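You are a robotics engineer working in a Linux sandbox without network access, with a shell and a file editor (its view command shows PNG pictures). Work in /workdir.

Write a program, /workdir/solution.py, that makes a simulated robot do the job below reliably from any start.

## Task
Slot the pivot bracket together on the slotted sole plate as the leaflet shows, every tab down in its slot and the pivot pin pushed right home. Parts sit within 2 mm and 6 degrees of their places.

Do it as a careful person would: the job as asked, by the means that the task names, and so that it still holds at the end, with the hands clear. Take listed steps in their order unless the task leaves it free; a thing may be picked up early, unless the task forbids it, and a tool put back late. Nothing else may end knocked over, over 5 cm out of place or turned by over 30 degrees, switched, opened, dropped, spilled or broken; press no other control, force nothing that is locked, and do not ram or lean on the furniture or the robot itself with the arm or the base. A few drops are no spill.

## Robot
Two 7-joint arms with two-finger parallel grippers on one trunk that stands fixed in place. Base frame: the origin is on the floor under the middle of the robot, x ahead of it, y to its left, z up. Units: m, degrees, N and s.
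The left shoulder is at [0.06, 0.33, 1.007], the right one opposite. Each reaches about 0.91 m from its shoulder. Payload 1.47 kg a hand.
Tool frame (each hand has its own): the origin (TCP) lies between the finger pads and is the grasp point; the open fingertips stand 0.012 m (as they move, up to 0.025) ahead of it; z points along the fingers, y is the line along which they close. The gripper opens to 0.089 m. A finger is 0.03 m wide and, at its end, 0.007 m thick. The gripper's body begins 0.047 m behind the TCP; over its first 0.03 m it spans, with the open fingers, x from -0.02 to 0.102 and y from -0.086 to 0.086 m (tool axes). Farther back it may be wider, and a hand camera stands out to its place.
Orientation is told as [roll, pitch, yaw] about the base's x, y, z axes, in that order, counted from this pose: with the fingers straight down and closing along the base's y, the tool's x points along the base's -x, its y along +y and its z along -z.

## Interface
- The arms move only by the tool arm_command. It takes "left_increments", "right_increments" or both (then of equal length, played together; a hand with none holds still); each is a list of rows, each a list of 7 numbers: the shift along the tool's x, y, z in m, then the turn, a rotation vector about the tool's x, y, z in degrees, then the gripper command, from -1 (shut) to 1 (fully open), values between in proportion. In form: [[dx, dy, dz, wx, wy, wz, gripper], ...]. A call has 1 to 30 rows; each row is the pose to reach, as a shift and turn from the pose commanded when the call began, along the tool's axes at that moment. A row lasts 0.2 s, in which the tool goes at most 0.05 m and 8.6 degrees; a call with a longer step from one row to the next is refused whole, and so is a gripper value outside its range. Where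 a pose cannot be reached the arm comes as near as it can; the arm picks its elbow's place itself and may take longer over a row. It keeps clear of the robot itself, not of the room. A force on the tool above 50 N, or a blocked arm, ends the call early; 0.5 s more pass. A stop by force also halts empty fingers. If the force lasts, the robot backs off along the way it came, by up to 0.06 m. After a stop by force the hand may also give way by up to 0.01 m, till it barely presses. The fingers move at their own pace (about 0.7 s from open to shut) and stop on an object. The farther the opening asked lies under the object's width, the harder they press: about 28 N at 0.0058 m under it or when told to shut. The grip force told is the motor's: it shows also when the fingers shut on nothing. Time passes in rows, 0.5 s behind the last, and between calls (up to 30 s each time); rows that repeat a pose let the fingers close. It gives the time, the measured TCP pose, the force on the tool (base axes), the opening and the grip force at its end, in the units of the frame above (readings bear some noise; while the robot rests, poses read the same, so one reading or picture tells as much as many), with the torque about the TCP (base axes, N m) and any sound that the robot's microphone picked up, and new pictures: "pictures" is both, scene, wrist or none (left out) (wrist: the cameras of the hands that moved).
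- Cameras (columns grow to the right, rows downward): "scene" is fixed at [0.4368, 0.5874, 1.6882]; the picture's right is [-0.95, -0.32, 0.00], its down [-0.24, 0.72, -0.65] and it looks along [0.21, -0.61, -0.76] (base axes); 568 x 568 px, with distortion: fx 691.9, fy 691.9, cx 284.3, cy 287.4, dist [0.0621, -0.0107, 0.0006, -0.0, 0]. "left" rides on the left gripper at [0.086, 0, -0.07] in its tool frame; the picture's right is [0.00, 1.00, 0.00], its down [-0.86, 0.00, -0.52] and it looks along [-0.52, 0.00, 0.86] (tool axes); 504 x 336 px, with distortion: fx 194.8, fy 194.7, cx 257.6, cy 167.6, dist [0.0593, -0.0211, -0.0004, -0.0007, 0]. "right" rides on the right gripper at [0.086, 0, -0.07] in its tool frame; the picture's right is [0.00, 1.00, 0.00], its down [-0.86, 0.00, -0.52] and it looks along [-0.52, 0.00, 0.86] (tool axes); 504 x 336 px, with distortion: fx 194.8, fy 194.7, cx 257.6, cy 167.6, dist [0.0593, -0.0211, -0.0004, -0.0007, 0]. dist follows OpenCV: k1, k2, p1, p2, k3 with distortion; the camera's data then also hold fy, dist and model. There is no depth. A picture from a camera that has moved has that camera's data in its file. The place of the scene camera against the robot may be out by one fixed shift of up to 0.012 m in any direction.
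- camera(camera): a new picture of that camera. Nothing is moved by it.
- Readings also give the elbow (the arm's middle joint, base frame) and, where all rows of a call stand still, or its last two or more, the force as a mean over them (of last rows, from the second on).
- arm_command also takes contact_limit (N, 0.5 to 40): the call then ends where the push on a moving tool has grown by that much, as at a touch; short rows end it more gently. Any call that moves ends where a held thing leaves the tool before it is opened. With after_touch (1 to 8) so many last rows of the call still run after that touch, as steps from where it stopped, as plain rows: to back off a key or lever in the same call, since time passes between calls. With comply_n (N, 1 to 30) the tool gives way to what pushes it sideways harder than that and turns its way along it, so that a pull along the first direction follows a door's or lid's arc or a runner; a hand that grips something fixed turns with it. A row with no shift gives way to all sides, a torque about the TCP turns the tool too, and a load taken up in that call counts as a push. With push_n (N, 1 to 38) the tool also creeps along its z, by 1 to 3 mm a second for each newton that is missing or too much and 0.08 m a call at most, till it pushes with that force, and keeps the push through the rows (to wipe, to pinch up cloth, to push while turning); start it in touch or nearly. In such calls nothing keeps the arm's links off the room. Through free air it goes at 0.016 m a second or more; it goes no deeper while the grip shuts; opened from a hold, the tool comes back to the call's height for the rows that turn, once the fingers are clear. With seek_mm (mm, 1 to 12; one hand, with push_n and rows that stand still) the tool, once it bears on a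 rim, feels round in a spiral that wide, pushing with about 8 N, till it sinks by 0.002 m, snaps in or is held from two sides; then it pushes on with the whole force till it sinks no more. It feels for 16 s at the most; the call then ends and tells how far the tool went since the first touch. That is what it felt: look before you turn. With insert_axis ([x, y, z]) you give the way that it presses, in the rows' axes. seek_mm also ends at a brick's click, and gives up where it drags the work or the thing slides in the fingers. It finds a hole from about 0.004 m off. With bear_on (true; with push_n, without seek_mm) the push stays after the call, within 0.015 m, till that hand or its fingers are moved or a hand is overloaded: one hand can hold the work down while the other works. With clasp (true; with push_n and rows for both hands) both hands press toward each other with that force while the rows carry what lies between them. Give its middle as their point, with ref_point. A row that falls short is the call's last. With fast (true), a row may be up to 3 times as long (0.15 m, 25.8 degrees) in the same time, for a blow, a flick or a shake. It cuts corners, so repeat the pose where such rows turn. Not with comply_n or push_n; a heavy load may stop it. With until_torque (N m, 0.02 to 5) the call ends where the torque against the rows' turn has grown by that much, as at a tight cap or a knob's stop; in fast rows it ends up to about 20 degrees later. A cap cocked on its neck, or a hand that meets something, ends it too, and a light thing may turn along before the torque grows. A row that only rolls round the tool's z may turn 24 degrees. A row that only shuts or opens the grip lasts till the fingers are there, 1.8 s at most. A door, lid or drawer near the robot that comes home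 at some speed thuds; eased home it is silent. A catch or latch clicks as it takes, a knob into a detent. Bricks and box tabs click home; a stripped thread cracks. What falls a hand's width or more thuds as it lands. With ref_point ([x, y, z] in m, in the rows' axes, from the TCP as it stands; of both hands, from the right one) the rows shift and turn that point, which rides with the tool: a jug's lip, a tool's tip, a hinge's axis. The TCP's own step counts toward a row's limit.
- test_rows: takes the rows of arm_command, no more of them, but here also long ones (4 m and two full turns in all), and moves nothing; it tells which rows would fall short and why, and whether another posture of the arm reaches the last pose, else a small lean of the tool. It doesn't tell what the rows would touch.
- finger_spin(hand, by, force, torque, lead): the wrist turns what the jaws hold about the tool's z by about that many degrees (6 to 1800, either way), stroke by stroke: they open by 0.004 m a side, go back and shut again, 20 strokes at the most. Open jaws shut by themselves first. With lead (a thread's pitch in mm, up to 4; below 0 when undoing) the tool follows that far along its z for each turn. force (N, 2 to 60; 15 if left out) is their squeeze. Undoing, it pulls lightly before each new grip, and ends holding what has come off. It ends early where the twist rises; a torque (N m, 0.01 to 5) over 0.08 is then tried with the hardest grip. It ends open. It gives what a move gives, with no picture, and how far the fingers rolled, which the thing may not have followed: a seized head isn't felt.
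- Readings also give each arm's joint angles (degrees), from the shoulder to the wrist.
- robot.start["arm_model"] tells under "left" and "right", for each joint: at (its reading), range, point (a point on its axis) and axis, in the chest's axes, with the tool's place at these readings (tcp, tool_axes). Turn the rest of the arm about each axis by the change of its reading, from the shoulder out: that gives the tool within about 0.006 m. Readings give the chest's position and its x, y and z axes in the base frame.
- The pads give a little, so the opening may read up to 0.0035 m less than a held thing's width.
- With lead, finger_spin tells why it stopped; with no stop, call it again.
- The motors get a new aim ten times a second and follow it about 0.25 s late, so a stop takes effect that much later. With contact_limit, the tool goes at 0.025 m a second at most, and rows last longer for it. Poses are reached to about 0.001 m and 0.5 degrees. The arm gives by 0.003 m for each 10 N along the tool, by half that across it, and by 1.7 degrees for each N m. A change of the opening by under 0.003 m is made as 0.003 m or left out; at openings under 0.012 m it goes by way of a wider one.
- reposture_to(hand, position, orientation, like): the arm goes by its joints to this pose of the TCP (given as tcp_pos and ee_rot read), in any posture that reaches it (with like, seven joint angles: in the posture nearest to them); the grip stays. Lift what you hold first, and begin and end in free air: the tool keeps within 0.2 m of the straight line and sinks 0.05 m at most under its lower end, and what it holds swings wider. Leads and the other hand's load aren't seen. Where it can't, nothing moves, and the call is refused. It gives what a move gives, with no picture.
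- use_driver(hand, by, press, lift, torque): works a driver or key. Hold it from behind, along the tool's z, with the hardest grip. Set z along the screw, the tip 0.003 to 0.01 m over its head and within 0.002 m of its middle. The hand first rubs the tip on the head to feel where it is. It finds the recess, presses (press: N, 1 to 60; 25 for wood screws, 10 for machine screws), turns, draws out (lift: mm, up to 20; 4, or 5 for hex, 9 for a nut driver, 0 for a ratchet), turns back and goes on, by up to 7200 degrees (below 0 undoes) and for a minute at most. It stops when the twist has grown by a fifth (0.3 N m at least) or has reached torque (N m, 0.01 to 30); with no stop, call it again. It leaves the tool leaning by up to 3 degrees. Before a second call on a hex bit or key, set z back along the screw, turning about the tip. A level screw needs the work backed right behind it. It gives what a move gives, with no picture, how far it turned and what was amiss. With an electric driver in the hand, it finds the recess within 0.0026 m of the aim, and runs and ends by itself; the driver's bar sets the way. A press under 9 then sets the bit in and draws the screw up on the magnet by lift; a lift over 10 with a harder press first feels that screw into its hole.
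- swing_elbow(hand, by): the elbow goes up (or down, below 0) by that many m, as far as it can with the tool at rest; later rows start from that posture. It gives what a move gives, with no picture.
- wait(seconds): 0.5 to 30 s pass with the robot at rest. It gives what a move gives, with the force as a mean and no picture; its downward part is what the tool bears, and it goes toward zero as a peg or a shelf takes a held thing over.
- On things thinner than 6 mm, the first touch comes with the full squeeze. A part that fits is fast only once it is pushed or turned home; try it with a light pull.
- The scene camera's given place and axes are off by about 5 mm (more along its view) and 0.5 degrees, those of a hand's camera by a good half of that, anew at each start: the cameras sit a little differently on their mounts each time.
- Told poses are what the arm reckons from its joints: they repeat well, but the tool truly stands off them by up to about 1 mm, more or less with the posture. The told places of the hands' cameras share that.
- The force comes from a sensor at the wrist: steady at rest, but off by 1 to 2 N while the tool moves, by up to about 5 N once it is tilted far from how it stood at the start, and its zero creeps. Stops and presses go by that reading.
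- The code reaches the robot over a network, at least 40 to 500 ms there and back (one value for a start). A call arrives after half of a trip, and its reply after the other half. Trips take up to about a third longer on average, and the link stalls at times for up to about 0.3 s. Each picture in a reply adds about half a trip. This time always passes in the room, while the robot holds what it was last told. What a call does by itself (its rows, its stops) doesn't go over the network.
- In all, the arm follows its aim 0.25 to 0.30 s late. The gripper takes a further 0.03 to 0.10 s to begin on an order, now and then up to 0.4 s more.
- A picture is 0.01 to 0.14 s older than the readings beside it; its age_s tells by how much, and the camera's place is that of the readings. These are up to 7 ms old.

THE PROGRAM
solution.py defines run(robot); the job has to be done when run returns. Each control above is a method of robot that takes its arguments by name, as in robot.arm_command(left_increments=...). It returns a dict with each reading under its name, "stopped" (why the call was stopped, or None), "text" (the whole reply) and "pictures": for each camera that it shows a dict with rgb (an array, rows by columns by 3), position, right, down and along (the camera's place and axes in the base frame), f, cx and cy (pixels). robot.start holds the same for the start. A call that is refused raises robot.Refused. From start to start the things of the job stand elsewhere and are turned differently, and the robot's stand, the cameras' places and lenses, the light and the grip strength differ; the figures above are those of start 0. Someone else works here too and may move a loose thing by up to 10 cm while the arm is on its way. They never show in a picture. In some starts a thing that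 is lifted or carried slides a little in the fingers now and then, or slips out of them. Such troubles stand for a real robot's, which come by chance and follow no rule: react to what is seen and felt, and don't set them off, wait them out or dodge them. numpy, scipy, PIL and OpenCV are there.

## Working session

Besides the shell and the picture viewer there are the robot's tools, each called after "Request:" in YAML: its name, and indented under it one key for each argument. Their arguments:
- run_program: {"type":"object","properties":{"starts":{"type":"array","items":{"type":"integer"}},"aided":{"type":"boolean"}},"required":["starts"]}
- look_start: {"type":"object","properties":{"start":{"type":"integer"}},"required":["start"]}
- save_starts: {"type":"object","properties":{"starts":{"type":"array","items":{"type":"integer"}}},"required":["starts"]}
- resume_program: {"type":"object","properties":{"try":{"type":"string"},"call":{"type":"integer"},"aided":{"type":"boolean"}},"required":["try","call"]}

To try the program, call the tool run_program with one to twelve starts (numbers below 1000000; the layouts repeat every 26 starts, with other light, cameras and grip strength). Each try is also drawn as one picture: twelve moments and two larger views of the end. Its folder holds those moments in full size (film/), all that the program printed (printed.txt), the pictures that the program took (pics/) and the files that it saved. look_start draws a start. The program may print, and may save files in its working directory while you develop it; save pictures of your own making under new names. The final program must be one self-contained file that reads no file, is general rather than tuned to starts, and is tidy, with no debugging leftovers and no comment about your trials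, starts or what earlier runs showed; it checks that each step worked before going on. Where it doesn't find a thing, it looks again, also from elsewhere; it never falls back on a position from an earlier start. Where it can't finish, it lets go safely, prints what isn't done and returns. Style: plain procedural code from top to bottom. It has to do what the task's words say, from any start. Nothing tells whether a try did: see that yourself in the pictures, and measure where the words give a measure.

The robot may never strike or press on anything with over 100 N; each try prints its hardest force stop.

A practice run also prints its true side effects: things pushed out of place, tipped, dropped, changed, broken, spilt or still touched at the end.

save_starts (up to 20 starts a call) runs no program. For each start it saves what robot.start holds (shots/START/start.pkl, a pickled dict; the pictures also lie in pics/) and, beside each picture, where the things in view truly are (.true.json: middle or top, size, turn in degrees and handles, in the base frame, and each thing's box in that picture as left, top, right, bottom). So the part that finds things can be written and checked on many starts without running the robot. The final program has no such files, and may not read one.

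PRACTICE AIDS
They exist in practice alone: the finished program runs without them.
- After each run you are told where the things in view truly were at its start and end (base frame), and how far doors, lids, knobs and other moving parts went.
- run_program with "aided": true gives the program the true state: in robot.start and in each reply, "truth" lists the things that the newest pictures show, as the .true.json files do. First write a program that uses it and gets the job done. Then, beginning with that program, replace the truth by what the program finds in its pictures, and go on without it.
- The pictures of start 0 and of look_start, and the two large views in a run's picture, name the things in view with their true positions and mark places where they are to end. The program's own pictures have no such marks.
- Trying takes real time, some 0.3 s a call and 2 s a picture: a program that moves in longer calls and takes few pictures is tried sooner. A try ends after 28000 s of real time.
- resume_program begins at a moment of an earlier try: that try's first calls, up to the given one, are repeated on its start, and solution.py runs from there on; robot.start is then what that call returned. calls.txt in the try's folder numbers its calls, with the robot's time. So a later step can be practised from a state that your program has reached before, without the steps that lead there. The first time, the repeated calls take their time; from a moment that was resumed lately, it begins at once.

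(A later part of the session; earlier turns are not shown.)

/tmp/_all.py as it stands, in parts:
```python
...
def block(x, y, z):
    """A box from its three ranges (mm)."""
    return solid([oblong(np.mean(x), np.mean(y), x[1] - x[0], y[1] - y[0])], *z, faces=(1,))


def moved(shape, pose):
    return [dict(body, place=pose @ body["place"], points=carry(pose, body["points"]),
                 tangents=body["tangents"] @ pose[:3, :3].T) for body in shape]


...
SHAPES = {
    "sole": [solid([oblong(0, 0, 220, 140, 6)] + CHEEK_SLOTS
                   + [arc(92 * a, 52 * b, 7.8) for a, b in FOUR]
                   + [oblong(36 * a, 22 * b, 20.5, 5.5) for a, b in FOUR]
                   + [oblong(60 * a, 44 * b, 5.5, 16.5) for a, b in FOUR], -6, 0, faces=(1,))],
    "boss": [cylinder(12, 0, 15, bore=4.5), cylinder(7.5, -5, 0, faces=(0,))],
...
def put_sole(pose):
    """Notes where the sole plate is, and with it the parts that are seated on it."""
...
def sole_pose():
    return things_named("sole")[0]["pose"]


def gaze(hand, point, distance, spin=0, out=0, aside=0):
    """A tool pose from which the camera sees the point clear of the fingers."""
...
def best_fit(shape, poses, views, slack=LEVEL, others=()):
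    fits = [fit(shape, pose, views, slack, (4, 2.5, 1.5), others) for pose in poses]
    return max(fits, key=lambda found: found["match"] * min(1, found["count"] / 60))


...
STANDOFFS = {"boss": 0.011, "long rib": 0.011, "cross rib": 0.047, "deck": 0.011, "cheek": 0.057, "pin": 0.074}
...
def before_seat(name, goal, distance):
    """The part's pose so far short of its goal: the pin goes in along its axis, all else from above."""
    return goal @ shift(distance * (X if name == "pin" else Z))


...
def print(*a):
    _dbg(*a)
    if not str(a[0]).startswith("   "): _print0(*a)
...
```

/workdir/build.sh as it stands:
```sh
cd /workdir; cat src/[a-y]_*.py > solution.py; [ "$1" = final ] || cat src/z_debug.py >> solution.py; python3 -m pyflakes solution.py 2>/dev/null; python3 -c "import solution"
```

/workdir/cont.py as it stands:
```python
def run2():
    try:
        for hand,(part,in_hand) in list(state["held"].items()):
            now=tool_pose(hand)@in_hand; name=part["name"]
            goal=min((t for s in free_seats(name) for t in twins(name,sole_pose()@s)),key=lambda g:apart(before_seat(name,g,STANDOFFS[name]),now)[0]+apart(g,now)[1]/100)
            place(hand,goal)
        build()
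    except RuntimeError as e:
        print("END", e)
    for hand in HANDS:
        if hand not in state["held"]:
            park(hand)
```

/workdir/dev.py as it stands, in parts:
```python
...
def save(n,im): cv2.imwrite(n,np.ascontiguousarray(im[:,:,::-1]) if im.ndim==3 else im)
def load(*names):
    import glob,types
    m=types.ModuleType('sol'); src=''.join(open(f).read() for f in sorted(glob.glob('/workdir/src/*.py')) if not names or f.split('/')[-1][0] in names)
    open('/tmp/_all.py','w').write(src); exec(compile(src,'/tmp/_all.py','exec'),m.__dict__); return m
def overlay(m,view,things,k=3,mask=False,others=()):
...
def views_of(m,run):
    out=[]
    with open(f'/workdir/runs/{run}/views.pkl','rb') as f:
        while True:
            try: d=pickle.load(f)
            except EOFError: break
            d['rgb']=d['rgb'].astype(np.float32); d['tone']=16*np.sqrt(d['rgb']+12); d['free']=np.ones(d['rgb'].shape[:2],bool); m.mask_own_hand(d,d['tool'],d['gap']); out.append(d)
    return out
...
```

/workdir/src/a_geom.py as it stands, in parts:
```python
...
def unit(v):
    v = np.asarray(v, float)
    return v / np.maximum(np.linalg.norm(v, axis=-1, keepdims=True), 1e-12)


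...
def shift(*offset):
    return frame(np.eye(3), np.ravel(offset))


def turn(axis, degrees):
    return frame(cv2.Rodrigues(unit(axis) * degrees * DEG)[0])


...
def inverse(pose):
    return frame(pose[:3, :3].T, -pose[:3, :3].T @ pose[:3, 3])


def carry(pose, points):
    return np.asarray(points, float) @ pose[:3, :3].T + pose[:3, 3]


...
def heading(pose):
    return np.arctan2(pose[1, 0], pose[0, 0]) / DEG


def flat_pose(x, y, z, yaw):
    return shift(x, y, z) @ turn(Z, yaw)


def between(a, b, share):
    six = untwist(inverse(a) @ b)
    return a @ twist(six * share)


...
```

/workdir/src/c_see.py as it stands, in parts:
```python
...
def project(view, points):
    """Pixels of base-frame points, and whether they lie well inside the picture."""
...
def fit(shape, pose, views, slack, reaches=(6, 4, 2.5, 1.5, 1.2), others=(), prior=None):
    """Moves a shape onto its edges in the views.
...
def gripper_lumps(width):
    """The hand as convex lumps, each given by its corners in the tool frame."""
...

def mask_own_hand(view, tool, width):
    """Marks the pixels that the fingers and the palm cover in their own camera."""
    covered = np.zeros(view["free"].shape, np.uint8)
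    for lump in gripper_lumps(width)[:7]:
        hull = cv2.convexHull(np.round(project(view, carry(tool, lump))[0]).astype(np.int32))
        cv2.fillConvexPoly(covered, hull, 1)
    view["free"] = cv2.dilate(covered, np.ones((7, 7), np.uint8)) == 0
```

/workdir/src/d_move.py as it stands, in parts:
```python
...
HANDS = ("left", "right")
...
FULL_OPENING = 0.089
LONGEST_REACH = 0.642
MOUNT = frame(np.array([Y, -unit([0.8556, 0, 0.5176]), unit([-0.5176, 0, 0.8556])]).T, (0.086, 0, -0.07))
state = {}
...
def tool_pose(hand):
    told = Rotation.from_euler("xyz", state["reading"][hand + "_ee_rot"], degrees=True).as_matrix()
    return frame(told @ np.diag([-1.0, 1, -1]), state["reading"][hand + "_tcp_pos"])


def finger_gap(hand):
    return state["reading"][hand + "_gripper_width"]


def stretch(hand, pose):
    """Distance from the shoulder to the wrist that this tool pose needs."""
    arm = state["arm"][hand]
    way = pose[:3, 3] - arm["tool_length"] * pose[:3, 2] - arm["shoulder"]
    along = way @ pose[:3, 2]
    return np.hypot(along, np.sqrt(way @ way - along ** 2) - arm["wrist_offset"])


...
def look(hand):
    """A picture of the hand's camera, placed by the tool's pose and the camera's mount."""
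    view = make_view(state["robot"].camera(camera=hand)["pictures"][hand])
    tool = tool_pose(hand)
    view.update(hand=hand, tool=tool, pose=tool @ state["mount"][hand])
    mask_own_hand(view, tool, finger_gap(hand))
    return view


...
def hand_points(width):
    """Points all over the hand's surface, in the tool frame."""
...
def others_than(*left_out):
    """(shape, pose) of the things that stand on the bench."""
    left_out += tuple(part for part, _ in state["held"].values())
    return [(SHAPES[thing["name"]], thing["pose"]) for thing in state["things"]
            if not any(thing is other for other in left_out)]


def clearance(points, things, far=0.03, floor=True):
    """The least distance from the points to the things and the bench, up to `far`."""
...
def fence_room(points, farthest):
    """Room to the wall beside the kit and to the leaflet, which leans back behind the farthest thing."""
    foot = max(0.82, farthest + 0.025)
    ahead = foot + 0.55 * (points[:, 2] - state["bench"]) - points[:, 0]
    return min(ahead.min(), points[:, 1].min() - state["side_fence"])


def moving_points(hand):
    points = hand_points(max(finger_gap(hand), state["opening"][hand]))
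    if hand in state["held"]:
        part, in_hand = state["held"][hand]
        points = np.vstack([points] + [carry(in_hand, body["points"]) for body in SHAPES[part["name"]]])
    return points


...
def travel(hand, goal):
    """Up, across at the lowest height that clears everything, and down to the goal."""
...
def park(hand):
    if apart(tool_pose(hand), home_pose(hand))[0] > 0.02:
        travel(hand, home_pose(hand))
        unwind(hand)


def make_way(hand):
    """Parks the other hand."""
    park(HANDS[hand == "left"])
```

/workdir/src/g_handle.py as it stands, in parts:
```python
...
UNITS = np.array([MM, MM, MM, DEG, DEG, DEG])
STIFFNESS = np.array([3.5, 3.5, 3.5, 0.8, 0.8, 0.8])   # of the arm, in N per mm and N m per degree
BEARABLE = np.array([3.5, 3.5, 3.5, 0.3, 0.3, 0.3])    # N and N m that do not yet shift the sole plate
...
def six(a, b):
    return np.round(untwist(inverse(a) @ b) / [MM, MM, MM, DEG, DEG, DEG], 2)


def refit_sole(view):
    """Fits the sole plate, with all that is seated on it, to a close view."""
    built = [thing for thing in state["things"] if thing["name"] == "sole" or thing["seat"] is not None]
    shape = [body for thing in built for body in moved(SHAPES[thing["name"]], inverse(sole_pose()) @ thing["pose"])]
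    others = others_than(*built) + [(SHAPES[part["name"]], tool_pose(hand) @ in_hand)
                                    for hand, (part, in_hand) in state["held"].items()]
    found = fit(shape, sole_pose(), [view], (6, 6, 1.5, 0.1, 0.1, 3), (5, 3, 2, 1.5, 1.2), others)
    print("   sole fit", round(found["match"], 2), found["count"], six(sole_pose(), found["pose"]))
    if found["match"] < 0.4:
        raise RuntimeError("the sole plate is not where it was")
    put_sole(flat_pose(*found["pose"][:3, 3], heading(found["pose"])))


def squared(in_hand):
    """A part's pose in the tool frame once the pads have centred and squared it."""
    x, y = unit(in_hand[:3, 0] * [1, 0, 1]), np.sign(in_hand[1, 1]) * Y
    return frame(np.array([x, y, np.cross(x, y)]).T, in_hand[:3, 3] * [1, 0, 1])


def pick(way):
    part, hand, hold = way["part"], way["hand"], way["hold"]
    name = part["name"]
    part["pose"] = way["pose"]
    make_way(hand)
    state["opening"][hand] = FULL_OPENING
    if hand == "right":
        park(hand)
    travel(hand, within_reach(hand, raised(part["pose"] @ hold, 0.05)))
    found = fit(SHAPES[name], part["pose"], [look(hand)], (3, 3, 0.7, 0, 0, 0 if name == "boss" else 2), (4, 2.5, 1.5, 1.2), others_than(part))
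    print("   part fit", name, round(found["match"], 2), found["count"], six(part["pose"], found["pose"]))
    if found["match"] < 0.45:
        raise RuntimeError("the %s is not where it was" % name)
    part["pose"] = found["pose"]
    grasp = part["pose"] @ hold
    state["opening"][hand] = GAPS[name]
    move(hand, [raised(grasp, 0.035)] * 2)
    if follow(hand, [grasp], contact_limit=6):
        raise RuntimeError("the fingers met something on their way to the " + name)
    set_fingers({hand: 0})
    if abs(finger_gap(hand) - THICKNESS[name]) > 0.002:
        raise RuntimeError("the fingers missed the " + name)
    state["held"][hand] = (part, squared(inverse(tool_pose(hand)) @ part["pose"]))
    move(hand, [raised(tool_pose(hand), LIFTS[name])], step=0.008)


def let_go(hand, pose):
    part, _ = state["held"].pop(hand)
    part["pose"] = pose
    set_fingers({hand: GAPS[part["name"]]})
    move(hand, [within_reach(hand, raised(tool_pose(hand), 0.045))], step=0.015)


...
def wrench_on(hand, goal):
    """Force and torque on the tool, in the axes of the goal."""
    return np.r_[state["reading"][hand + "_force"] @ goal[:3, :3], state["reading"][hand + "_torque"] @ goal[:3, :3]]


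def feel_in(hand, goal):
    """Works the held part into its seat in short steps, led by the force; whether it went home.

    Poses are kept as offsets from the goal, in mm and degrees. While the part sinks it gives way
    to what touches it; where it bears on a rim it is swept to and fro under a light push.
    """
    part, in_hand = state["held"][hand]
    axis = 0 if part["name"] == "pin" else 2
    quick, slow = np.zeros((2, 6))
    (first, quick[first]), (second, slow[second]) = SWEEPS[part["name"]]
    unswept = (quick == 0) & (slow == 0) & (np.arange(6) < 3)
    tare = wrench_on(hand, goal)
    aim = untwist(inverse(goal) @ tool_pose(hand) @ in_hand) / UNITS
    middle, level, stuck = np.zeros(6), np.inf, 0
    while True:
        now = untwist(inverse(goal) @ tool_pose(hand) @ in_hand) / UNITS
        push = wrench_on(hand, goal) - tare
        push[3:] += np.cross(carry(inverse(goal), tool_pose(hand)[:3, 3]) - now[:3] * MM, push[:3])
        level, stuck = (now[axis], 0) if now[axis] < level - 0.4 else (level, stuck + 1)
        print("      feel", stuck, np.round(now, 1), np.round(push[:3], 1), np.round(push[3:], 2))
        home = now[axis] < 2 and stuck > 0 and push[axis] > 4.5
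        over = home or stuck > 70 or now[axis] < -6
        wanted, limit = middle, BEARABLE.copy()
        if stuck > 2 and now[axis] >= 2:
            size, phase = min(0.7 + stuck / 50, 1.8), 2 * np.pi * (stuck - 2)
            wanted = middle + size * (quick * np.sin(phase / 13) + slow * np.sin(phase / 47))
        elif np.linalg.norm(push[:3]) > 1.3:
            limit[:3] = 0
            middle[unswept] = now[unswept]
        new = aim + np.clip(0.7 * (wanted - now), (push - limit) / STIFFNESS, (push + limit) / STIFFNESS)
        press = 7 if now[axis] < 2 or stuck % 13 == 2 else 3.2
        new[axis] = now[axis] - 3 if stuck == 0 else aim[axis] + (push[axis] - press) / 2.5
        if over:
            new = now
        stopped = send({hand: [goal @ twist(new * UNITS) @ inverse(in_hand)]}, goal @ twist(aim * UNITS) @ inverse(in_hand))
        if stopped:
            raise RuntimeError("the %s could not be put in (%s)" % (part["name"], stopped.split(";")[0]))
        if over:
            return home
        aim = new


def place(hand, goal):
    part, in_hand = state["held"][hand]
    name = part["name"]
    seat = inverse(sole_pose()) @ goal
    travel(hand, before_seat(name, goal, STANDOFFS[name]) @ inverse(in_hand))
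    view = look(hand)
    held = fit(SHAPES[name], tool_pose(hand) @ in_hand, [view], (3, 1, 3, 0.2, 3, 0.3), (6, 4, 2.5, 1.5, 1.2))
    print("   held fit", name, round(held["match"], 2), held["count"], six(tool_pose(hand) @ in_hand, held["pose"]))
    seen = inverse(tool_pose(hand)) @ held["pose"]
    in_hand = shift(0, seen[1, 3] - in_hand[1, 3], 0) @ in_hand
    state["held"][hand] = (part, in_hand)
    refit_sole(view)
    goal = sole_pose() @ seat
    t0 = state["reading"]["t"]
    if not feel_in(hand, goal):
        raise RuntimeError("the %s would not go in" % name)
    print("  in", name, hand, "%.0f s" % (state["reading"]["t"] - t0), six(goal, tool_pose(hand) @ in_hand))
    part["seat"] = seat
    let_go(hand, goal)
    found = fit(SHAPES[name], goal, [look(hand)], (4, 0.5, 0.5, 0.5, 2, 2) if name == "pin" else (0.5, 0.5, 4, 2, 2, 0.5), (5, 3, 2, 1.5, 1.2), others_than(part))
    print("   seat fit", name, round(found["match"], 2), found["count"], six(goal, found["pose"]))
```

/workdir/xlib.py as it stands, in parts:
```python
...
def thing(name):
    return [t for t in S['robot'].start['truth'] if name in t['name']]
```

View /workdir/v/a.png

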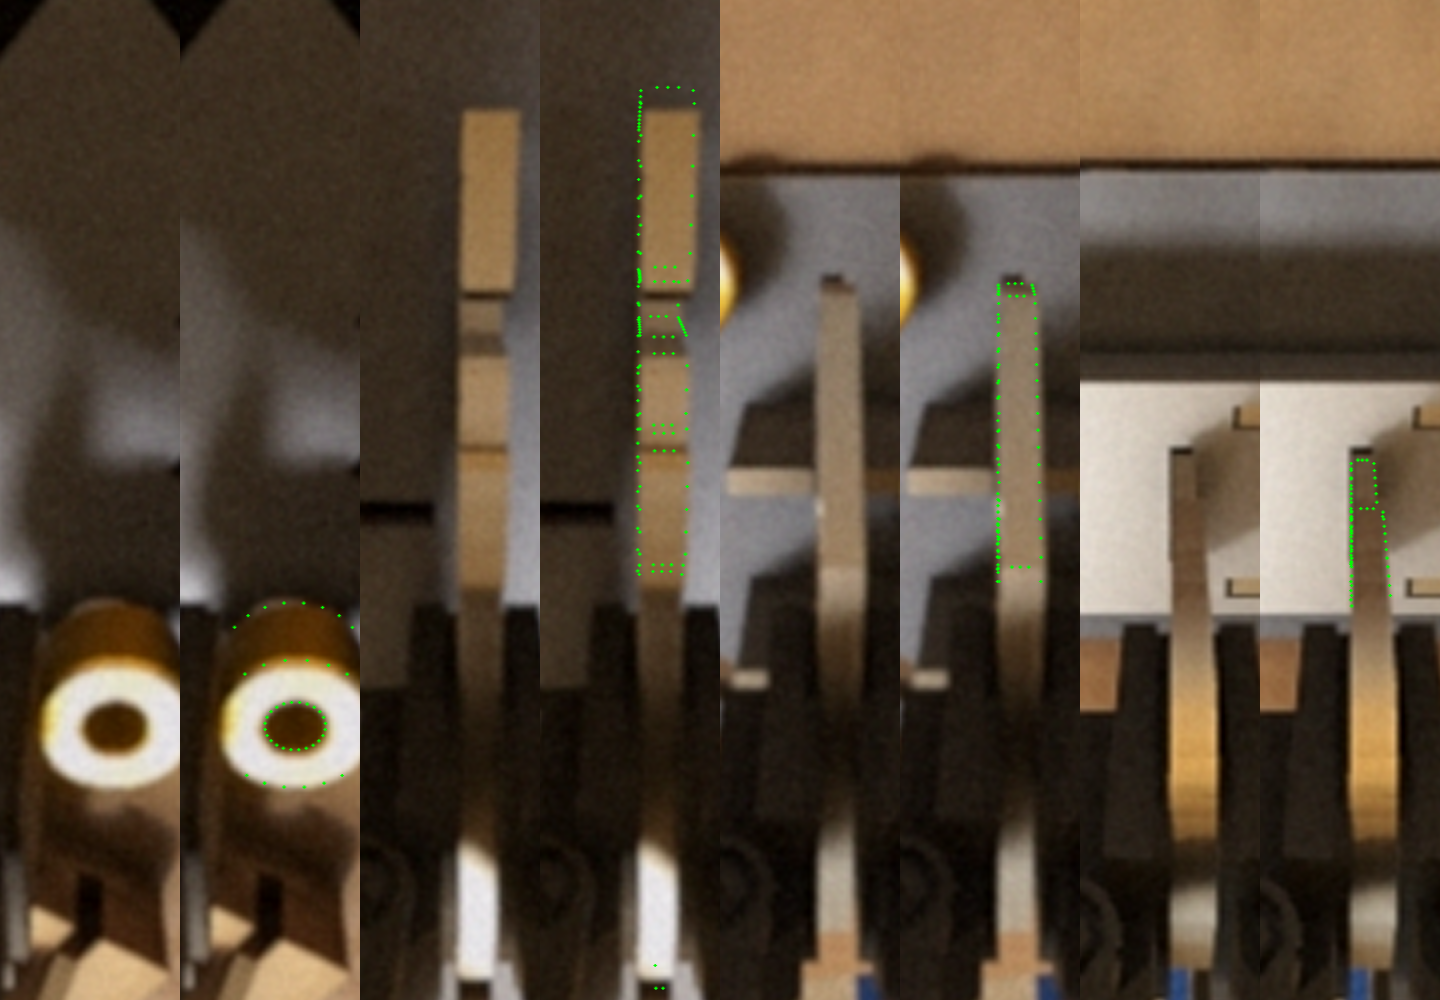

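```bash
cd /workdir; python3 - <<'E'
s=open('src/c_see.py').read()
a=s.index('def mask_own_hand')
s=s[:a]+'''def mask_lumps(view, tool, lumps):
    """Marks the pixels that these lumps of a hand cover."""
    covered = np.zeros(view["free"].shape, np.uint8)
    for lump in lumps:
        hull = cv2.convexHull(np.round(project(view, carry(tool, lump))[0]).astype(np.int32))
        cv2.fillConvexPoly(covered, hull, 1)
    view["free"] &= cv2.dilate(covered, np.ones((7, 7), np.uint8)) == 0
'''
open('src/c_see.py','w').write(s)
s=open('src/d_move.py').read()
s=s.replace('mask_own_hand(view, tool, finger_gap(hand))','mask_lumps(view, tool, gripper_lumps(finger_gap(hand))[:7])')
s=s.replace('''def make_way(hand):
    """Parks the other hand."""
    park(HANDS[hand == "left"])''','''def other_hand(hand):
    return HANDS[hand == "left"]


def make_way(hand):
    park(other_hand(hand))''')
open('src/d_move.py','w').write(s)
s=open('dev.py').read()
s=s.replace("m.mask_own_hand(d,d['tool'],d['gap'])","m.mask_lumps(d,d['tool'],m.gripper_lumps(d['gap'])[:7])")
open('dev.py','w').write(s)
s=open('src/a_geom.py').read()
s=s.replace('''def between(''','''def levelled(pose, height):
    return flat_pose(*pose[:2, 3], height, heading(pose))


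def between(''')
open('src/a_geom.py','w').write(s)

s=open('src/g_handle.py').read()
a=s.index('def refit_sole(view):'); b=s.index('def squared(')
s=s[:a]+'''def fit_work(view):
    """The pose in which a close view shows the sole plate with all that is seated on it."""
    built = [thing for thing in state["things"] if thing["name"] == "sole" or thing["seat"] is not None]
    shape = [body for thing in built for body in moved(SHAPES[thing["name"]], inverse(sole_pose()) @ thing["pose"])]
    others = others_than(*built) + [(SHAPES[part["name"]], tool_pose(hand) @ in_hand)
                                    for hand, (part, in_hand) in state["held"].items()]
    found = fit(shape, sole_pose(), [view], (6, 6, 1, 0.1, 0.1, 3), (5, 3, 2, 1.5, 1.2), others)
    print("   sole fit", round(found["match"], 2), found["count"], six(sole_pose(), found["pose"]))
    if found["match"] < 0.4:
        raise RuntimeError("the sole plate is not where it was")
    return found["pose"]


'''+s[b:]
s=s.replace('''    part["pose"] = found["pose"]
    grasp''','''    part["pose"] = levelled(found["pose"], part["pose"][2, 3])
    grasp''')
s=s.replace('def feel_in(hand, goal):','def feel_in(hand, goal, tare, patience):')
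s=s.replace('''    tare = wrench_on(hand, goal)
    aim =''','''    aim =''')
s=s.replace('''        home = now[axis] < 2 and stuck > 0 and push[axis] > 4.5
        over = home or stuck > 70 or now[axis] < -6
        wanted, limit = middle, BEARABLE.copy()
        if stuck > 2 and now[axis] >= 2:
''','''        deep = now[axis] < 2.2
        home = deep and stuck > 0 and push[axis] > 4.5
        over = home or stuck > patience or now[axis] < -6
        wanted, limit = middle, BEARABLE.copy()
        if over:
            limit[:] = 0
        elif stuck > 2 and not deep:
''')
s=s.replace('''        press = 7 if now[axis] < 2 or stuck % 13 == 2 else 3.2
        new[axis] = now[axis] - 3 if stuck == 0 else aim[axis] + (push[axis] - press) / 2.5
        if over:
            new = now
''','''        press = 0.5 if over else 7 if deep or stuck % 13 == 2 else 3.2
        new[axis] = aim[axis] + (push[axis] - press) / 2.5 if stuck or over else now[axis] - 3
''')
s=s.replace("STIFFNESS = np.array([3.5, 3.5, 3.5,","STIFFNESS = np.array([4, 4, 4,")
a=s.index('def place(hand, goal):')
s=s[:a]+'''def side_view(hand):
    """A picture of the held part's face by the other hand's camera, or None where that hand has no room."""
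    watcher = other_hand(hand)
    part, in_hand = state["held"][hand]
    pose = tool_pose(hand) @ in_hand
    face = pose[:3, 0 if part["name"] == "boss" else 1]
    busy = cKDTree(carry(tool_pose(hand), moving_points(hand)))
    things, points = others_than(), hand_points(FULL_OPENING)
    farthest = max(thing["pose"][0, 3] for thing in state["things"])
    options = []
    for distance, out, swing_by in itertools.product((0.24, 0.3), (70, 60, 50), (0, 20, -20, 40, -40)):
        tool = gaze(watcher, pose[:3, 3], distance, 0, out)
        tool = shift(pose[:3, 3]) @ turn(Z, swing_by) @ shift(-pose[:3, 3]) @ tool
        placed = carry(tool, points)
        if (stretch(watcher, tool) < LONGEST_REACH and clearance(placed, things) > 0.02
                and fence_room(placed, farthest) > 0.06 and busy.query(placed[::3])[0].min() > 0.06):
            sight = unit(pose[:3, 3] - (tool @ MOUNT)[:3, 3])
            options.append((min(abs(sight @ face), 0.55) - distance - abs(swing_by) / 400, tool))
    if not options:
        return None
    state["opening"][watcher] = FULL_OPENING
    travel(watcher, max(options, key=lambda option: option[0])[1])
    view = look(watcher)
    mask_lumps(view, tool_pose(hand), gripper_lumps(finger_gap(hand)))
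    park(watcher)
    view["pose"] = sole_pose() @ inverse(fit_work(view)) @ view["pose"]
    return view


def measure_hold(hand):
    """Finds out from two sides how the part sits in the fingers, as it may have slid."""
    part, in_hand = state["held"][hand]
    views = [view for view in (side_view(hand), look(hand)) if view]
    pose = tool_pose(hand) @ in_hand
    starts = [pose @ shift(0, 0, -down) @ turn(Y, tilt) for down in (0, 0.005, 0.01) for tilt in (0, 6, -6)]
    found = best_fit(SHAPES[part["name"]], starts, views, (6, 0.5, 6, 0.2, 6, 0.3), others_than())
    print("  side fit", part["name"], len(views), round(found["match"], 2), found["count"], six(pose, found["pose"]))
    if found["match"] > 0.4:
        state["held"][hand] = (part, inverse(tool_pose(hand)) @ found["pose"])


def place(hand, goal):
    part, in_hand = state["held"][hand]
    name = part["name"]
    seat = inverse(sole_pose()) @ goal
    travel(hand, before_seat(name, goal, STANDOFFS[name]) @ inverse(in_hand))
    view = look(hand)
    held = fit(SHAPES[name], tool_pose(hand) @ in_hand, [view], (3, 1, 3, 0.2, 3, 0.3), (6, 4, 2.5, 1.5, 1.2))
    print("   held fit", name, round(held["match"], 2), held["count"], six(tool_pose(hand) @ in_hand, held["pose"]))
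    seen = inverse(tool_pose(hand)) @ held["pose"]
    state["held"][hand] = (part, shift(0, seen[1, 3] - in_hand[1, 3], 0) @ in_hand)
    put_sole(levelled(fit_work(view), sole_pose()[2, 3]))
    goal = sole_pose() @ seat
    t0 = state["reading"]["t"]
    tare = wrench_on(hand, goal)
    if not feel_in(hand, goal, tare, 18):
        measure_hold(hand)
        if not feel_in(hand, goal, tare, 70):
            raise RuntimeError("the %s would not go in" % name)
    print("   in", name, hand, "%.0f s" % (state["reading"]["t"] - t0), six(goal, tool_pose(hand) @ state["held"][hand][1]))
    part["seat"] = seat
    let_go(hand, goal)
    found = fit(SHAPES[name], goal, [look(hand)], (4, 0.5, 0.5, 0.5, 2, 2) if name == "pin" else (0.5, 0.5, 4, 2, 2, 0.5), (5, 3, 2, 1.5, 1.2), others_than(part))
    print("   seat fit", name, round(found["match"], 2), found["count"], six(goal, found["pose"]))
'''
open('src/g_handle.py','w').write(s)
E
grep -n "camera" runs/020_start0/calls.txt | tail -2; python3 mkres.py 020_start0 37 cont.py
```

```text
317:317 588.0 s camera
324:324 603.5 s camera
324 603.5 s camera
```

Request:
resume_program:
  try: "020_start0"
  call: 324
  aided: true

```text
start 0: the program ran to its end; ended at 609 s after 2 calls; force stops 1, the hardest at 56 N; side effects: ram cheek is still touched; picture: runs/021_start0/film.png
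truly, at the start (base frame, m): slotted sole plate middle [0.733, -0.075, 0.743], turned -100.0 degrees; long rib middle [0.71, 0.195, 0.771], turned -90.0 degrees; sloped cross rib middle [0.61, 0.195, 0.769], turned -90.0 degrees; round-topped cheek plate middle [0.765, -0.247, 0.799], turned -90.0 degrees; long rib middle [0.76, 0.195, 0.771], turned -90.0 degrees; sloped cross rib middle [0.66, 0.195, 0.769], turned -90.0 degrees; round-topped cheek plate middle [0.765, -0.333, 0.799], turned -90.0 degrees; narrow deck plate middle [0.67, -0.29, 0.765], turned -90.0 degrees; threaded weld boss middle [0.586, 0.064, 0.75], turned 154.0 degrees; threaded weld boss middle [0.612, -0.049, 0.75], turned 84.0 degrees; threaded weld boss middle [0.555, -0.119, 0.75], turned -117.0 degrees; threaded weld boss middle [0.557, -0.165, 0.75], turned 4.0 degrees; pivot pin middle [0.584, -0.29, 0.764], turned 0.0 degrees; blue stop pin middle [0.587, 0.516, 0.768], turned -90.0 degrees; blue stop pin middle [0.587, 0.46, 0.768], turned -90.0 degrees; orange star knob middle [0.57, 0.585, 0.754], turned 0.0 degrees
truly, at the end (base frame, m): slotted sole plate middle [0.677, -0.019, 0.743], turned -100.0 degrees; long rib middle [0.725, -0.031, 0.756], turned -106.0 degrees; sloped cross rib middle [0.664, -0.077, 0.78], turned -10.0 degrees; round-topped cheek plate middle [0.765, -0.247, 0.799], turned -90.0 degrees; long rib middle [0.655, -0.015, 0.766], turned -100.0 degrees; sloped cross rib middle [0.7, 0.036, 0.78], turned -13.0 degrees; round-topped cheek plate middle [0.672, -0.041, 0.851], turned -12.0 degrees; narrow deck plate middle [0.67, -0.29, 0.765], turned -90.0 degrees; threaded weld boss middle [0.61, -0.1, 0.751], turned 160.0 degrees; threaded weld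 boss middle [0.712, -0.119, 0.751], turned 73.0 degrees; threaded weld boss middle [0.642, 0.081, 0.751], turned -127.0 degrees; threaded weld boss middle [0.745, 0.063, 0.751], turned 20.0 degrees; pivot pin middle [0.584, -0.29, 0.764], turned 0.0 degrees; bracket leaflet middle [0.956, 0.001, 0.873], turned -94.0 degrees; orange star knob middle [0.57, 0.585, 0.754], turned 0.0 degrees
END the sole plate is not where it was
```

```bash
cd /workdir; sh build.sh
```

```text
(no output)
```

Request:
run_program:
  starts: [3,5]
  aided: true

```text
start 3: the program ran to its end; ended at 543 s after 333 calls; force stops 0; side effects: ram boss is still touched; picture: runs/022_start3/film.png
truly, at the start (base frame, m): slotted sole plate middle [0.717, -0.051, 0.743], turned -91.0 degrees; long rib middle [0.71, 0.195, 0.771], turned -90.0 degrees; sloped cross rib middle [0.61, 0.195, 0.769], turned -90.0 degrees; round-topped cheek plate middle [0.765, -0.247, 0.799], turned -90.0 degrees; long rib middle [0.76, 0.195, 0.771], turned -90.0 degrees; sloped cross rib middle [0.66, 0.195, 0.769], turned -90.0 degrees; round-topped cheek plate middle [0.765, -0.333, 0.799], turned -90.0 degrees; narrow deck plate middle [0.67, -0.29, 0.765], turned -90.0 degrees; threaded weld boss middle [0.571, -0.2, 0.75], turned 84.0 degrees; threaded weld boss middle [0.821, 0.052, 0.75], turned -135.0 degrees; threaded weld boss middle [0.569, 0.056, 0.75], turned 58.0 degrees; threaded weld boss middle [0.576, -0.032, 0.75], turned 118.0 degrees; pivot pin middle [0.584, -0.29, 0.764], turned 0.0 degrees; blue stop pin middle [0.587, 0.404, 0.768], turned -90.0 degrees
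truly, at the end (base frame, m): slotted sole plate middle [0.66, -0.024, 0.743], turned -91.0 degrees; long rib middle [0.71, 0.195, 0.771], turned -90.0 degrees; sloped cross rib middle [0.61, 0.195, 0.769], turned -90.0 degrees; round-topped cheek plate middle [0.765, -0.247, 0.799], turned -90.0 degrees; long rib middle [0.76, 0.195, 0.771], turned -90.0 degrees; sloped cross rib middle [0.66, 0.195, 0.769], turned -90.0 degrees; round-topped cheek plate middle [0.765, -0.333, 0.799], turned -90.0 degrees; narrow deck plate middle [0.67, -0.29, 0.765], turned -90.0 degrees; threaded weld boss middle [0.821, 0.052, 0.75], turned -135.0 degrees; threaded weld boss middle [0.556, 0.102, 0.752], turned 56.0 degrees; threaded weld boss middle [0.607, 0.072, 0.757], turned 141.0 degrees; pivot pin middle [0.584, -0.29, 0.764], turned 0.0 degrees; short frame tube middle [0.76, 0.401, 0.752], turned 0.0 degrees; bracket leaflet middle [0.961, -0.081, 0.873], turned -89.0 degrees
== aside right [ 0.577 -0.032  0.745] [0.54  0.129 0.745]
== aside left [0.569 0.056 0.744] [0.54  0.189 0.744]
TROUBLE 136.0 a move was cut short (stopped in row 9 (left hand): the held thing left the tool)
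plate [ 0.66  -0.024  0.746] 89
TROUBLE 235.9 boss the boss is not where it was
TROUBLE 287.9 boss the fingers met something on their way to the boss
TROUBLE 341.2 boss the fingers missed the boss
  side fit boss 2 0.67 54 [-0.32  0.09  2.55 -0.01 12.84  0.  ]
TROUBLE 543.2 boss the boss would not go in
END still held

start 5: the program ran to its end; ended at 395 s after 235 calls; force stops 0; side effects: none; picture: runs/022_start5/film.png
truly, at the start (base frame, m): slotted sole plate middle [0.687, 0.018, 0.743], turned -97.0 degrees; long rib middle [0.71, 0.245, 0.771], turned -90.0 degrees; sloped cross rib middle [0.61, 0.245, 0.769], turned -90.0 degrees; round-topped cheek plate middle [0.765, -0.197, 0.799], turned -90.0 degrees; long rib middle [0.76, 0.245, 0.771], turned -90.0 degrees; sloped cross rib middle [0.66, 0.245, 0.769], turned -90.0 degrees; round-topped cheek plate middle [0.765, -0.283, 0.799], turned -90.0 degrees; narrow deck plate middle [0.67, -0.24, 0.765], turned -90.0 degrees; threaded weld boss middle [0.813, 0.133, 0.75], turned -102.0 degrees; threaded weld boss middle [0.562, -0.132, 0.75], turned -5.0 degrees; threaded weld boss middle [0.558, -0.083, 0.75], turned -180.0 degrees; threaded weld boss middle [0.823, -0.079, 0.75], turned -161.0 degrees; pivot pin middle [0.584, -0.24, 0.764], turned 0.0 degrees
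truly, at the end (base frame, m): slotted sole plate middle [0.667, 0.018, 0.743], turned -98.0 degrees; long rib middle [0.708, 0.268, 0.771], turned -90.0 degrees; sloped cross rib middle [0.61, 0.245, 0.769], turned -90.0 degrees; round-topped cheek plate middle [0.765, -0.26, 0.772], turned -90.0 degrees; long rib middle [0.76, 0.245, 0.771], turned -90.0 degrees; sloped cross rib middle [0.66, 0.245, 0.769], turned -90.0 degrees; round-topped cheek plate middle [0.765, -0.454, 0.786], turned 90.0 degrees; narrow deck plate middle [0.67, -0.24, 0.765], turned -90.0 degrees; threaded weld boss middle [0.784, 0.037, 0.752], turned 105.0 degrees; threaded weld boss middle [0.708, -0.188, 0.752], turned 57.0 degrees; threaded weld boss middle [0.826, -0.225, 0.752], turned 136.0 degrees; threaded weld boss middle [0.602, -0.066, 0.754], turned -160.0 degrees; pivot pin middle [0.584, -0.24, 0.764], turned 0.0 degrees; blue stop pin middle [0.587, 0.454, 0.768], turned -90.0 degrees; blue stop pin middle [0.643, 0.454, 0.768], turned -90.0 degrees; blue stop pin middle [0.643, 0.51, 0.768], turned -90.0 degrees
plate [0.67  0.018 0.746] 83
TROUBLE 222.3 boss a move was cut short (stopped in row 12 (left hand): the held thing left the tool)
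TROUBLE 264.7 boss the fingers missed the boss
  side fit boss 2 0.73 63 [ 2.84  0.51 -2.21 -0.   -3.13 -0.  ]
NO WAY for the boss
TROUBLE 363.0 long rib the long rib is not where it was
END the long rib is not where it was
```

```bash
cd /workdir; for r in 022_start3 022_start5; do grep -m1 -B9 -A4 "TROUBLE" runs/$r/log.txt | cut -c1-200; done; cat > q.py <<'E'
from dev import *
m=load()
for r in ('022_start3','022_start5'):
    V=views_of(m,r); last=None
    for k,v in enumerate(V):
        s=sorted((t['name'][-4:],tuple(t['centre']),t.get('tilt')) for t in v['truth'] if 'boss' in t['name'] or 'sole' in t['name'] or 'cheek' in t['name'])
        new=[x for x in s if last is not None and x not in last]
        last=(last or set())|set(s)
        if new: print(k,round(v['t']),new)
E
python3 q.py
```

```text
       127.0 l n15 [0.569 0.056 0.822] e[-0.2  0.  -0.5] a0.1 F[-1.0, -0.4, 0.2] T[0.06, -0.15, 0.01] w88.7 q7 1 el0.25 s0.506  
      look #17 left
   part fit boss 0.87 76 [-0.21  0.03  0.01  0.    0.    0.  ]
       128.9 l n2 [0.568 0.056 0.807] e[0.5 0.1 0.4] a0.1 F[-0.6, -0.3, 0.4] T[0.05, -0.09, 0.0] w35.9 q7 1 el0.25 s0.504  
       131.0 l n2 [0.568 0.056 0.772] e[ 0.  -0.  -0.1] a0.1 F[-0.7, 0.0, -0.1] T[-0.01, -0.11, 0.01] w35.9 q7 1 el0.24 s0.502 {'contact_limit': 6} 
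       132.5 l n2 [0.568 0.056 0.772] e[-0.2  0.2 -0.3] a0.1 F[-0.7, -0.1, 0.3] T[0.04, -0.09, 0.01] w23.9 q7 1 el0.24 s0.501  
       133.6 l n2 [0.568 0.056 0.784] e[-0.1 -0.6  0.5] a0.1 F[-0.8, -0.5, -0.7] T[0.08, -0.12, 0.01] w23.9 q7 1 el0.24 s0.502  
       136.0 l n14 [0.54  0.189 0.784] e[ 10.9 -52.2  29.6] a6.3 F[-0.7, -0.5, 0.0] T[0.06, -0.09, 0.0] w0.0 q7 1 el0.28 s0.425  stopped in row 9 (left hand): the held thing left the tool; the command
         >> stopped in row 9 (left hand) the held thing left the tool; the commanded pose is now the measured one
TROUBLE 136.0 a move was cut short (stopped in row 9 (left hand): the held thing left the tool)
       137.1 l n2 [0.551 0.137 0.863] e[-0.6 -0.1 -0.1] a0.0 F[-1.0, -0.3, -0.3] T[0.04, -0.14, 0.01] w35.9 q7 1 el0.28 s0.462  
      look #18 left
       139.7 l n8 [0.556 0.302 0.92 ] e[0.8 0.1 0.6] a0.1 F[-0.6, -0.2, 0.4] T[0.03, -0.08, -0.01] w35.9 q7 0 el0.33 s0.382  
      look #19 left
      look #30 left
   part fit boss 0.8 82 [-0.02  0.41 -0.11  0.    0.    0.  ]
       215.2 l n2 [0.808 0.134 0.811] e[-0.3 -0.3 -0.5] a0.2 F[0.1, -0.2, -0.2] T[0.02, 0.01, 0.02] w35.7 q7 0 el0.26 s0.617  
       217.3 l n1 [0.808 0.134 0.776] e[-0.1  0.1  1. ] a0.3 F[0.5, -0.5, 0.4] T[0.08, 0.07, 0.03] w35.7 q7 0 el0.26 s0.618 {'contact_limit': 6} 
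       218.5 l n2 [0.808 0.134 0.777] e[ 0.1  0.2 -0.7] a0.0 F[0.2, -0.1, 0.1] T[0.02, 0.03, 0.01] w24.0 q7 0 el0.26 s0.618  
       219.5 l n2 [0.808 0.134 0.788] e[ 0.3 -0.2  0.6] a0.1 F[0.2, -0.3, -0.5] T[0.04, 0.02, 0.02] w24.0 q7 0 el0.26 s0.618  
       222.3 l n20 [0.628 0.12  0.789] e[72.6  5.6 44.1] a15.5 F[0.3, -0.3, 0.1] T[0.02, 0.04, 0.0] w0.0 q7 -21 el0.30 s0.463  stopped in row 12 (left hand): the held thing left the tool; the commande
         >> heard thud, thud
         >> stopped in row 12 (left hand) the held thing left the tool; the commanded pose is now the measured one
TROUBLE 222.3 boss a move was cut short (stopped in row 12 (left hand): the held thing left the tool)
       223.5 l n2 [0.7   0.126 0.883] e[-0.1 -0.1  0.3] a0.1 F[0.4, -0.1, 0.1] T[0.01, 0.04, 0.0] w36.0 q7 -21 el0.30 s0.531  
      look #31 left
       226.2 l n10 [0.556 0.302 0.919] e[ 0.2  0.3 -0.5] a0.4 F[0.5, -0.1, 0.0] T[0.02, 0.07, 0.0] w36.0 q7 0 el0.33 s0.382  
      look #32 left
17 127 [('boss', (0.54, 0.129, 0.75), 0)]
18 137 [('boss', (0.556, 0.102, 0.752), 40)]
27 196 [('late', (0.66, -0.024, 0.743), 0)]
56 342 [('boss', (0.533, 0.137, 0.752), 43), ('boss', (0.556, 0.102, 0.752), 42)]
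66 401 [('boss', (0.606, -0.116, 0.762), 0)]
67 411 [('boss', (0.606, -0.115, 0.751), 0)]
69 434 [('boss', (0.607, 0.072, 0.763), 40)]
70 462 [('boss', (0.608, 0.073, 0.757), 40)]
16 121 [('late', (0.67, 0.018, 0.743), 0)]
25 170 [('boss', (0.71, -0.08, 0.762), 0)]
26 179 [('boss', (0.709, -0.08, 0.751), 0)]
28 204 [('boss', (0.733, 0.104, 0.762), 0)]
29 211 [('boss', (0.733, 0.103, 0.751), 0)]
31 224 [('boss', (0.709, -0.187, 0.752), 90), ('boss', (0.781, 0.049, 0.752), 90), ('boss', (0.826, -0.225, 0.752), 90), ('late', (0.667, 0.018, 0.743), 0), ('late', (0.765, -0.454, 0.786), 137), ('late', (0.765, -0.26, 0.772), 90)]
32 226 [('boss', (0.708, -0.188, 0.752), 90), ('boss', (0.784, 0.037, 0.752), 90)]
41 266 [('boss', (0.811, -0.025, 0.752), 40)]
51 316 [('boss', (0.605, -0.063, 0.763), 4)]
52 342 [('boss', (0.604, -0.063, 0.756), 3)]
54 353 [('boss', (0.602, -0.066, 0.754), 16)]
```

View /workdir/runs/022_start5/film.png

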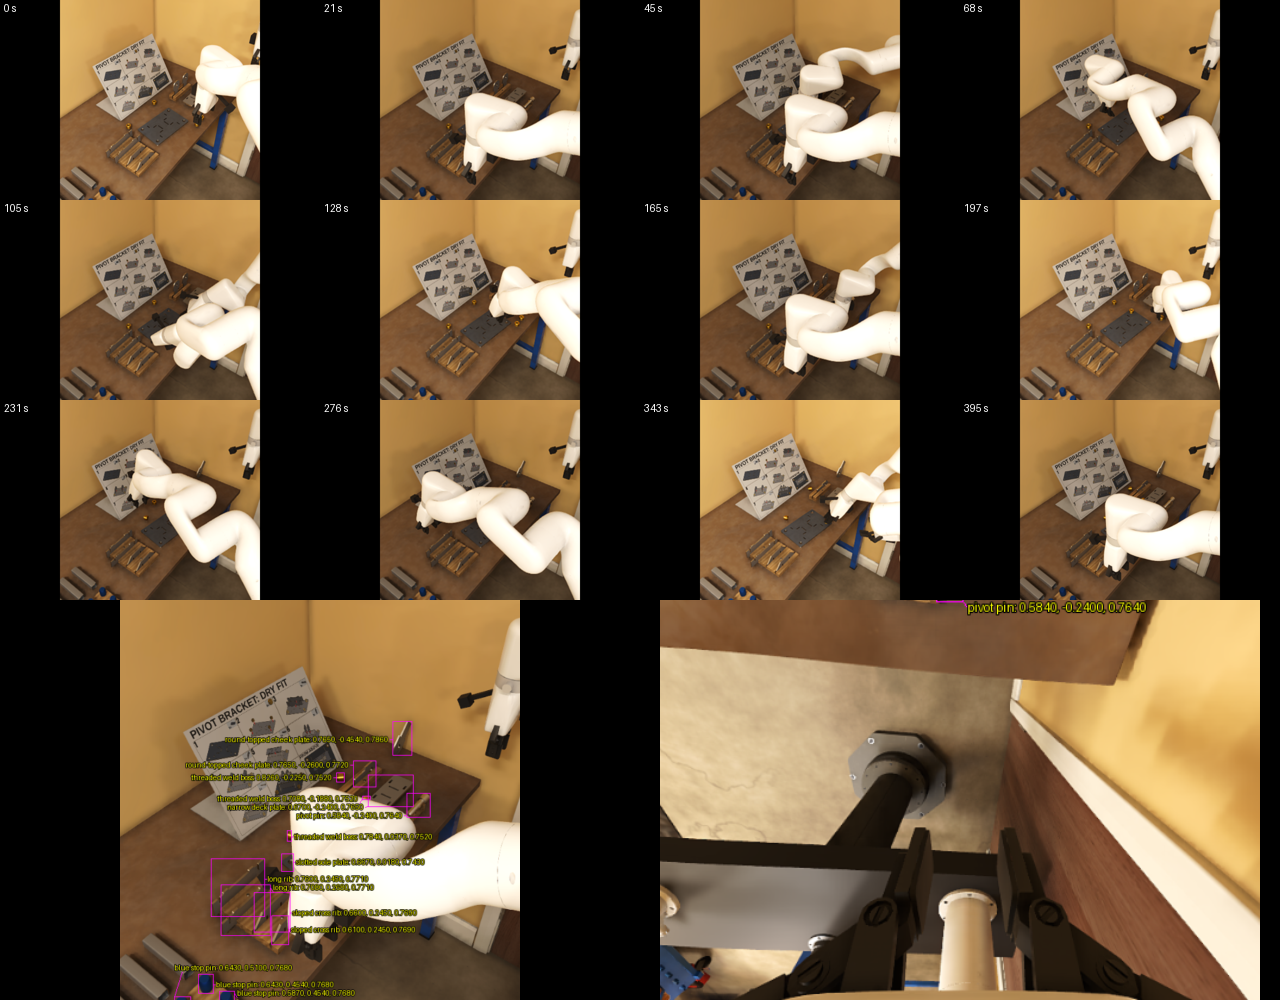

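```bash
cd /workdir; cat > q.py <<'E'
from dev import *
m=load(); V=views_of(m,'020_start0')
v=V[36]; d=[t for t in V[33]['things'] if t['name']=='deck'][0]['pose']
m.SHAPES['st']=[m.block((-55,55),(-20,20),(-22,0))]
a=overlay(m,v,[(m.SHAPES['st'],d)],2)
W=views_of(m,'022_start3')
print([(k,w['hand'],round(w['t'])) for k,w in enumerate(W) if 17<k<70 and (w['tool'][2,3]<0.87)])
save('v/a.png',a)
E
python3 q.py
```

```text
[(18, 'left', 137), (35, 'right', 236), (45, 'right', 284), (46, 'right', 289), (55, 'right', 336), (56, 'right', 342), (65, 'right', 391), (66, 'right', 401), (67, 'right', 411), (68, 'left', 425), (69, 'left', 434)]
```

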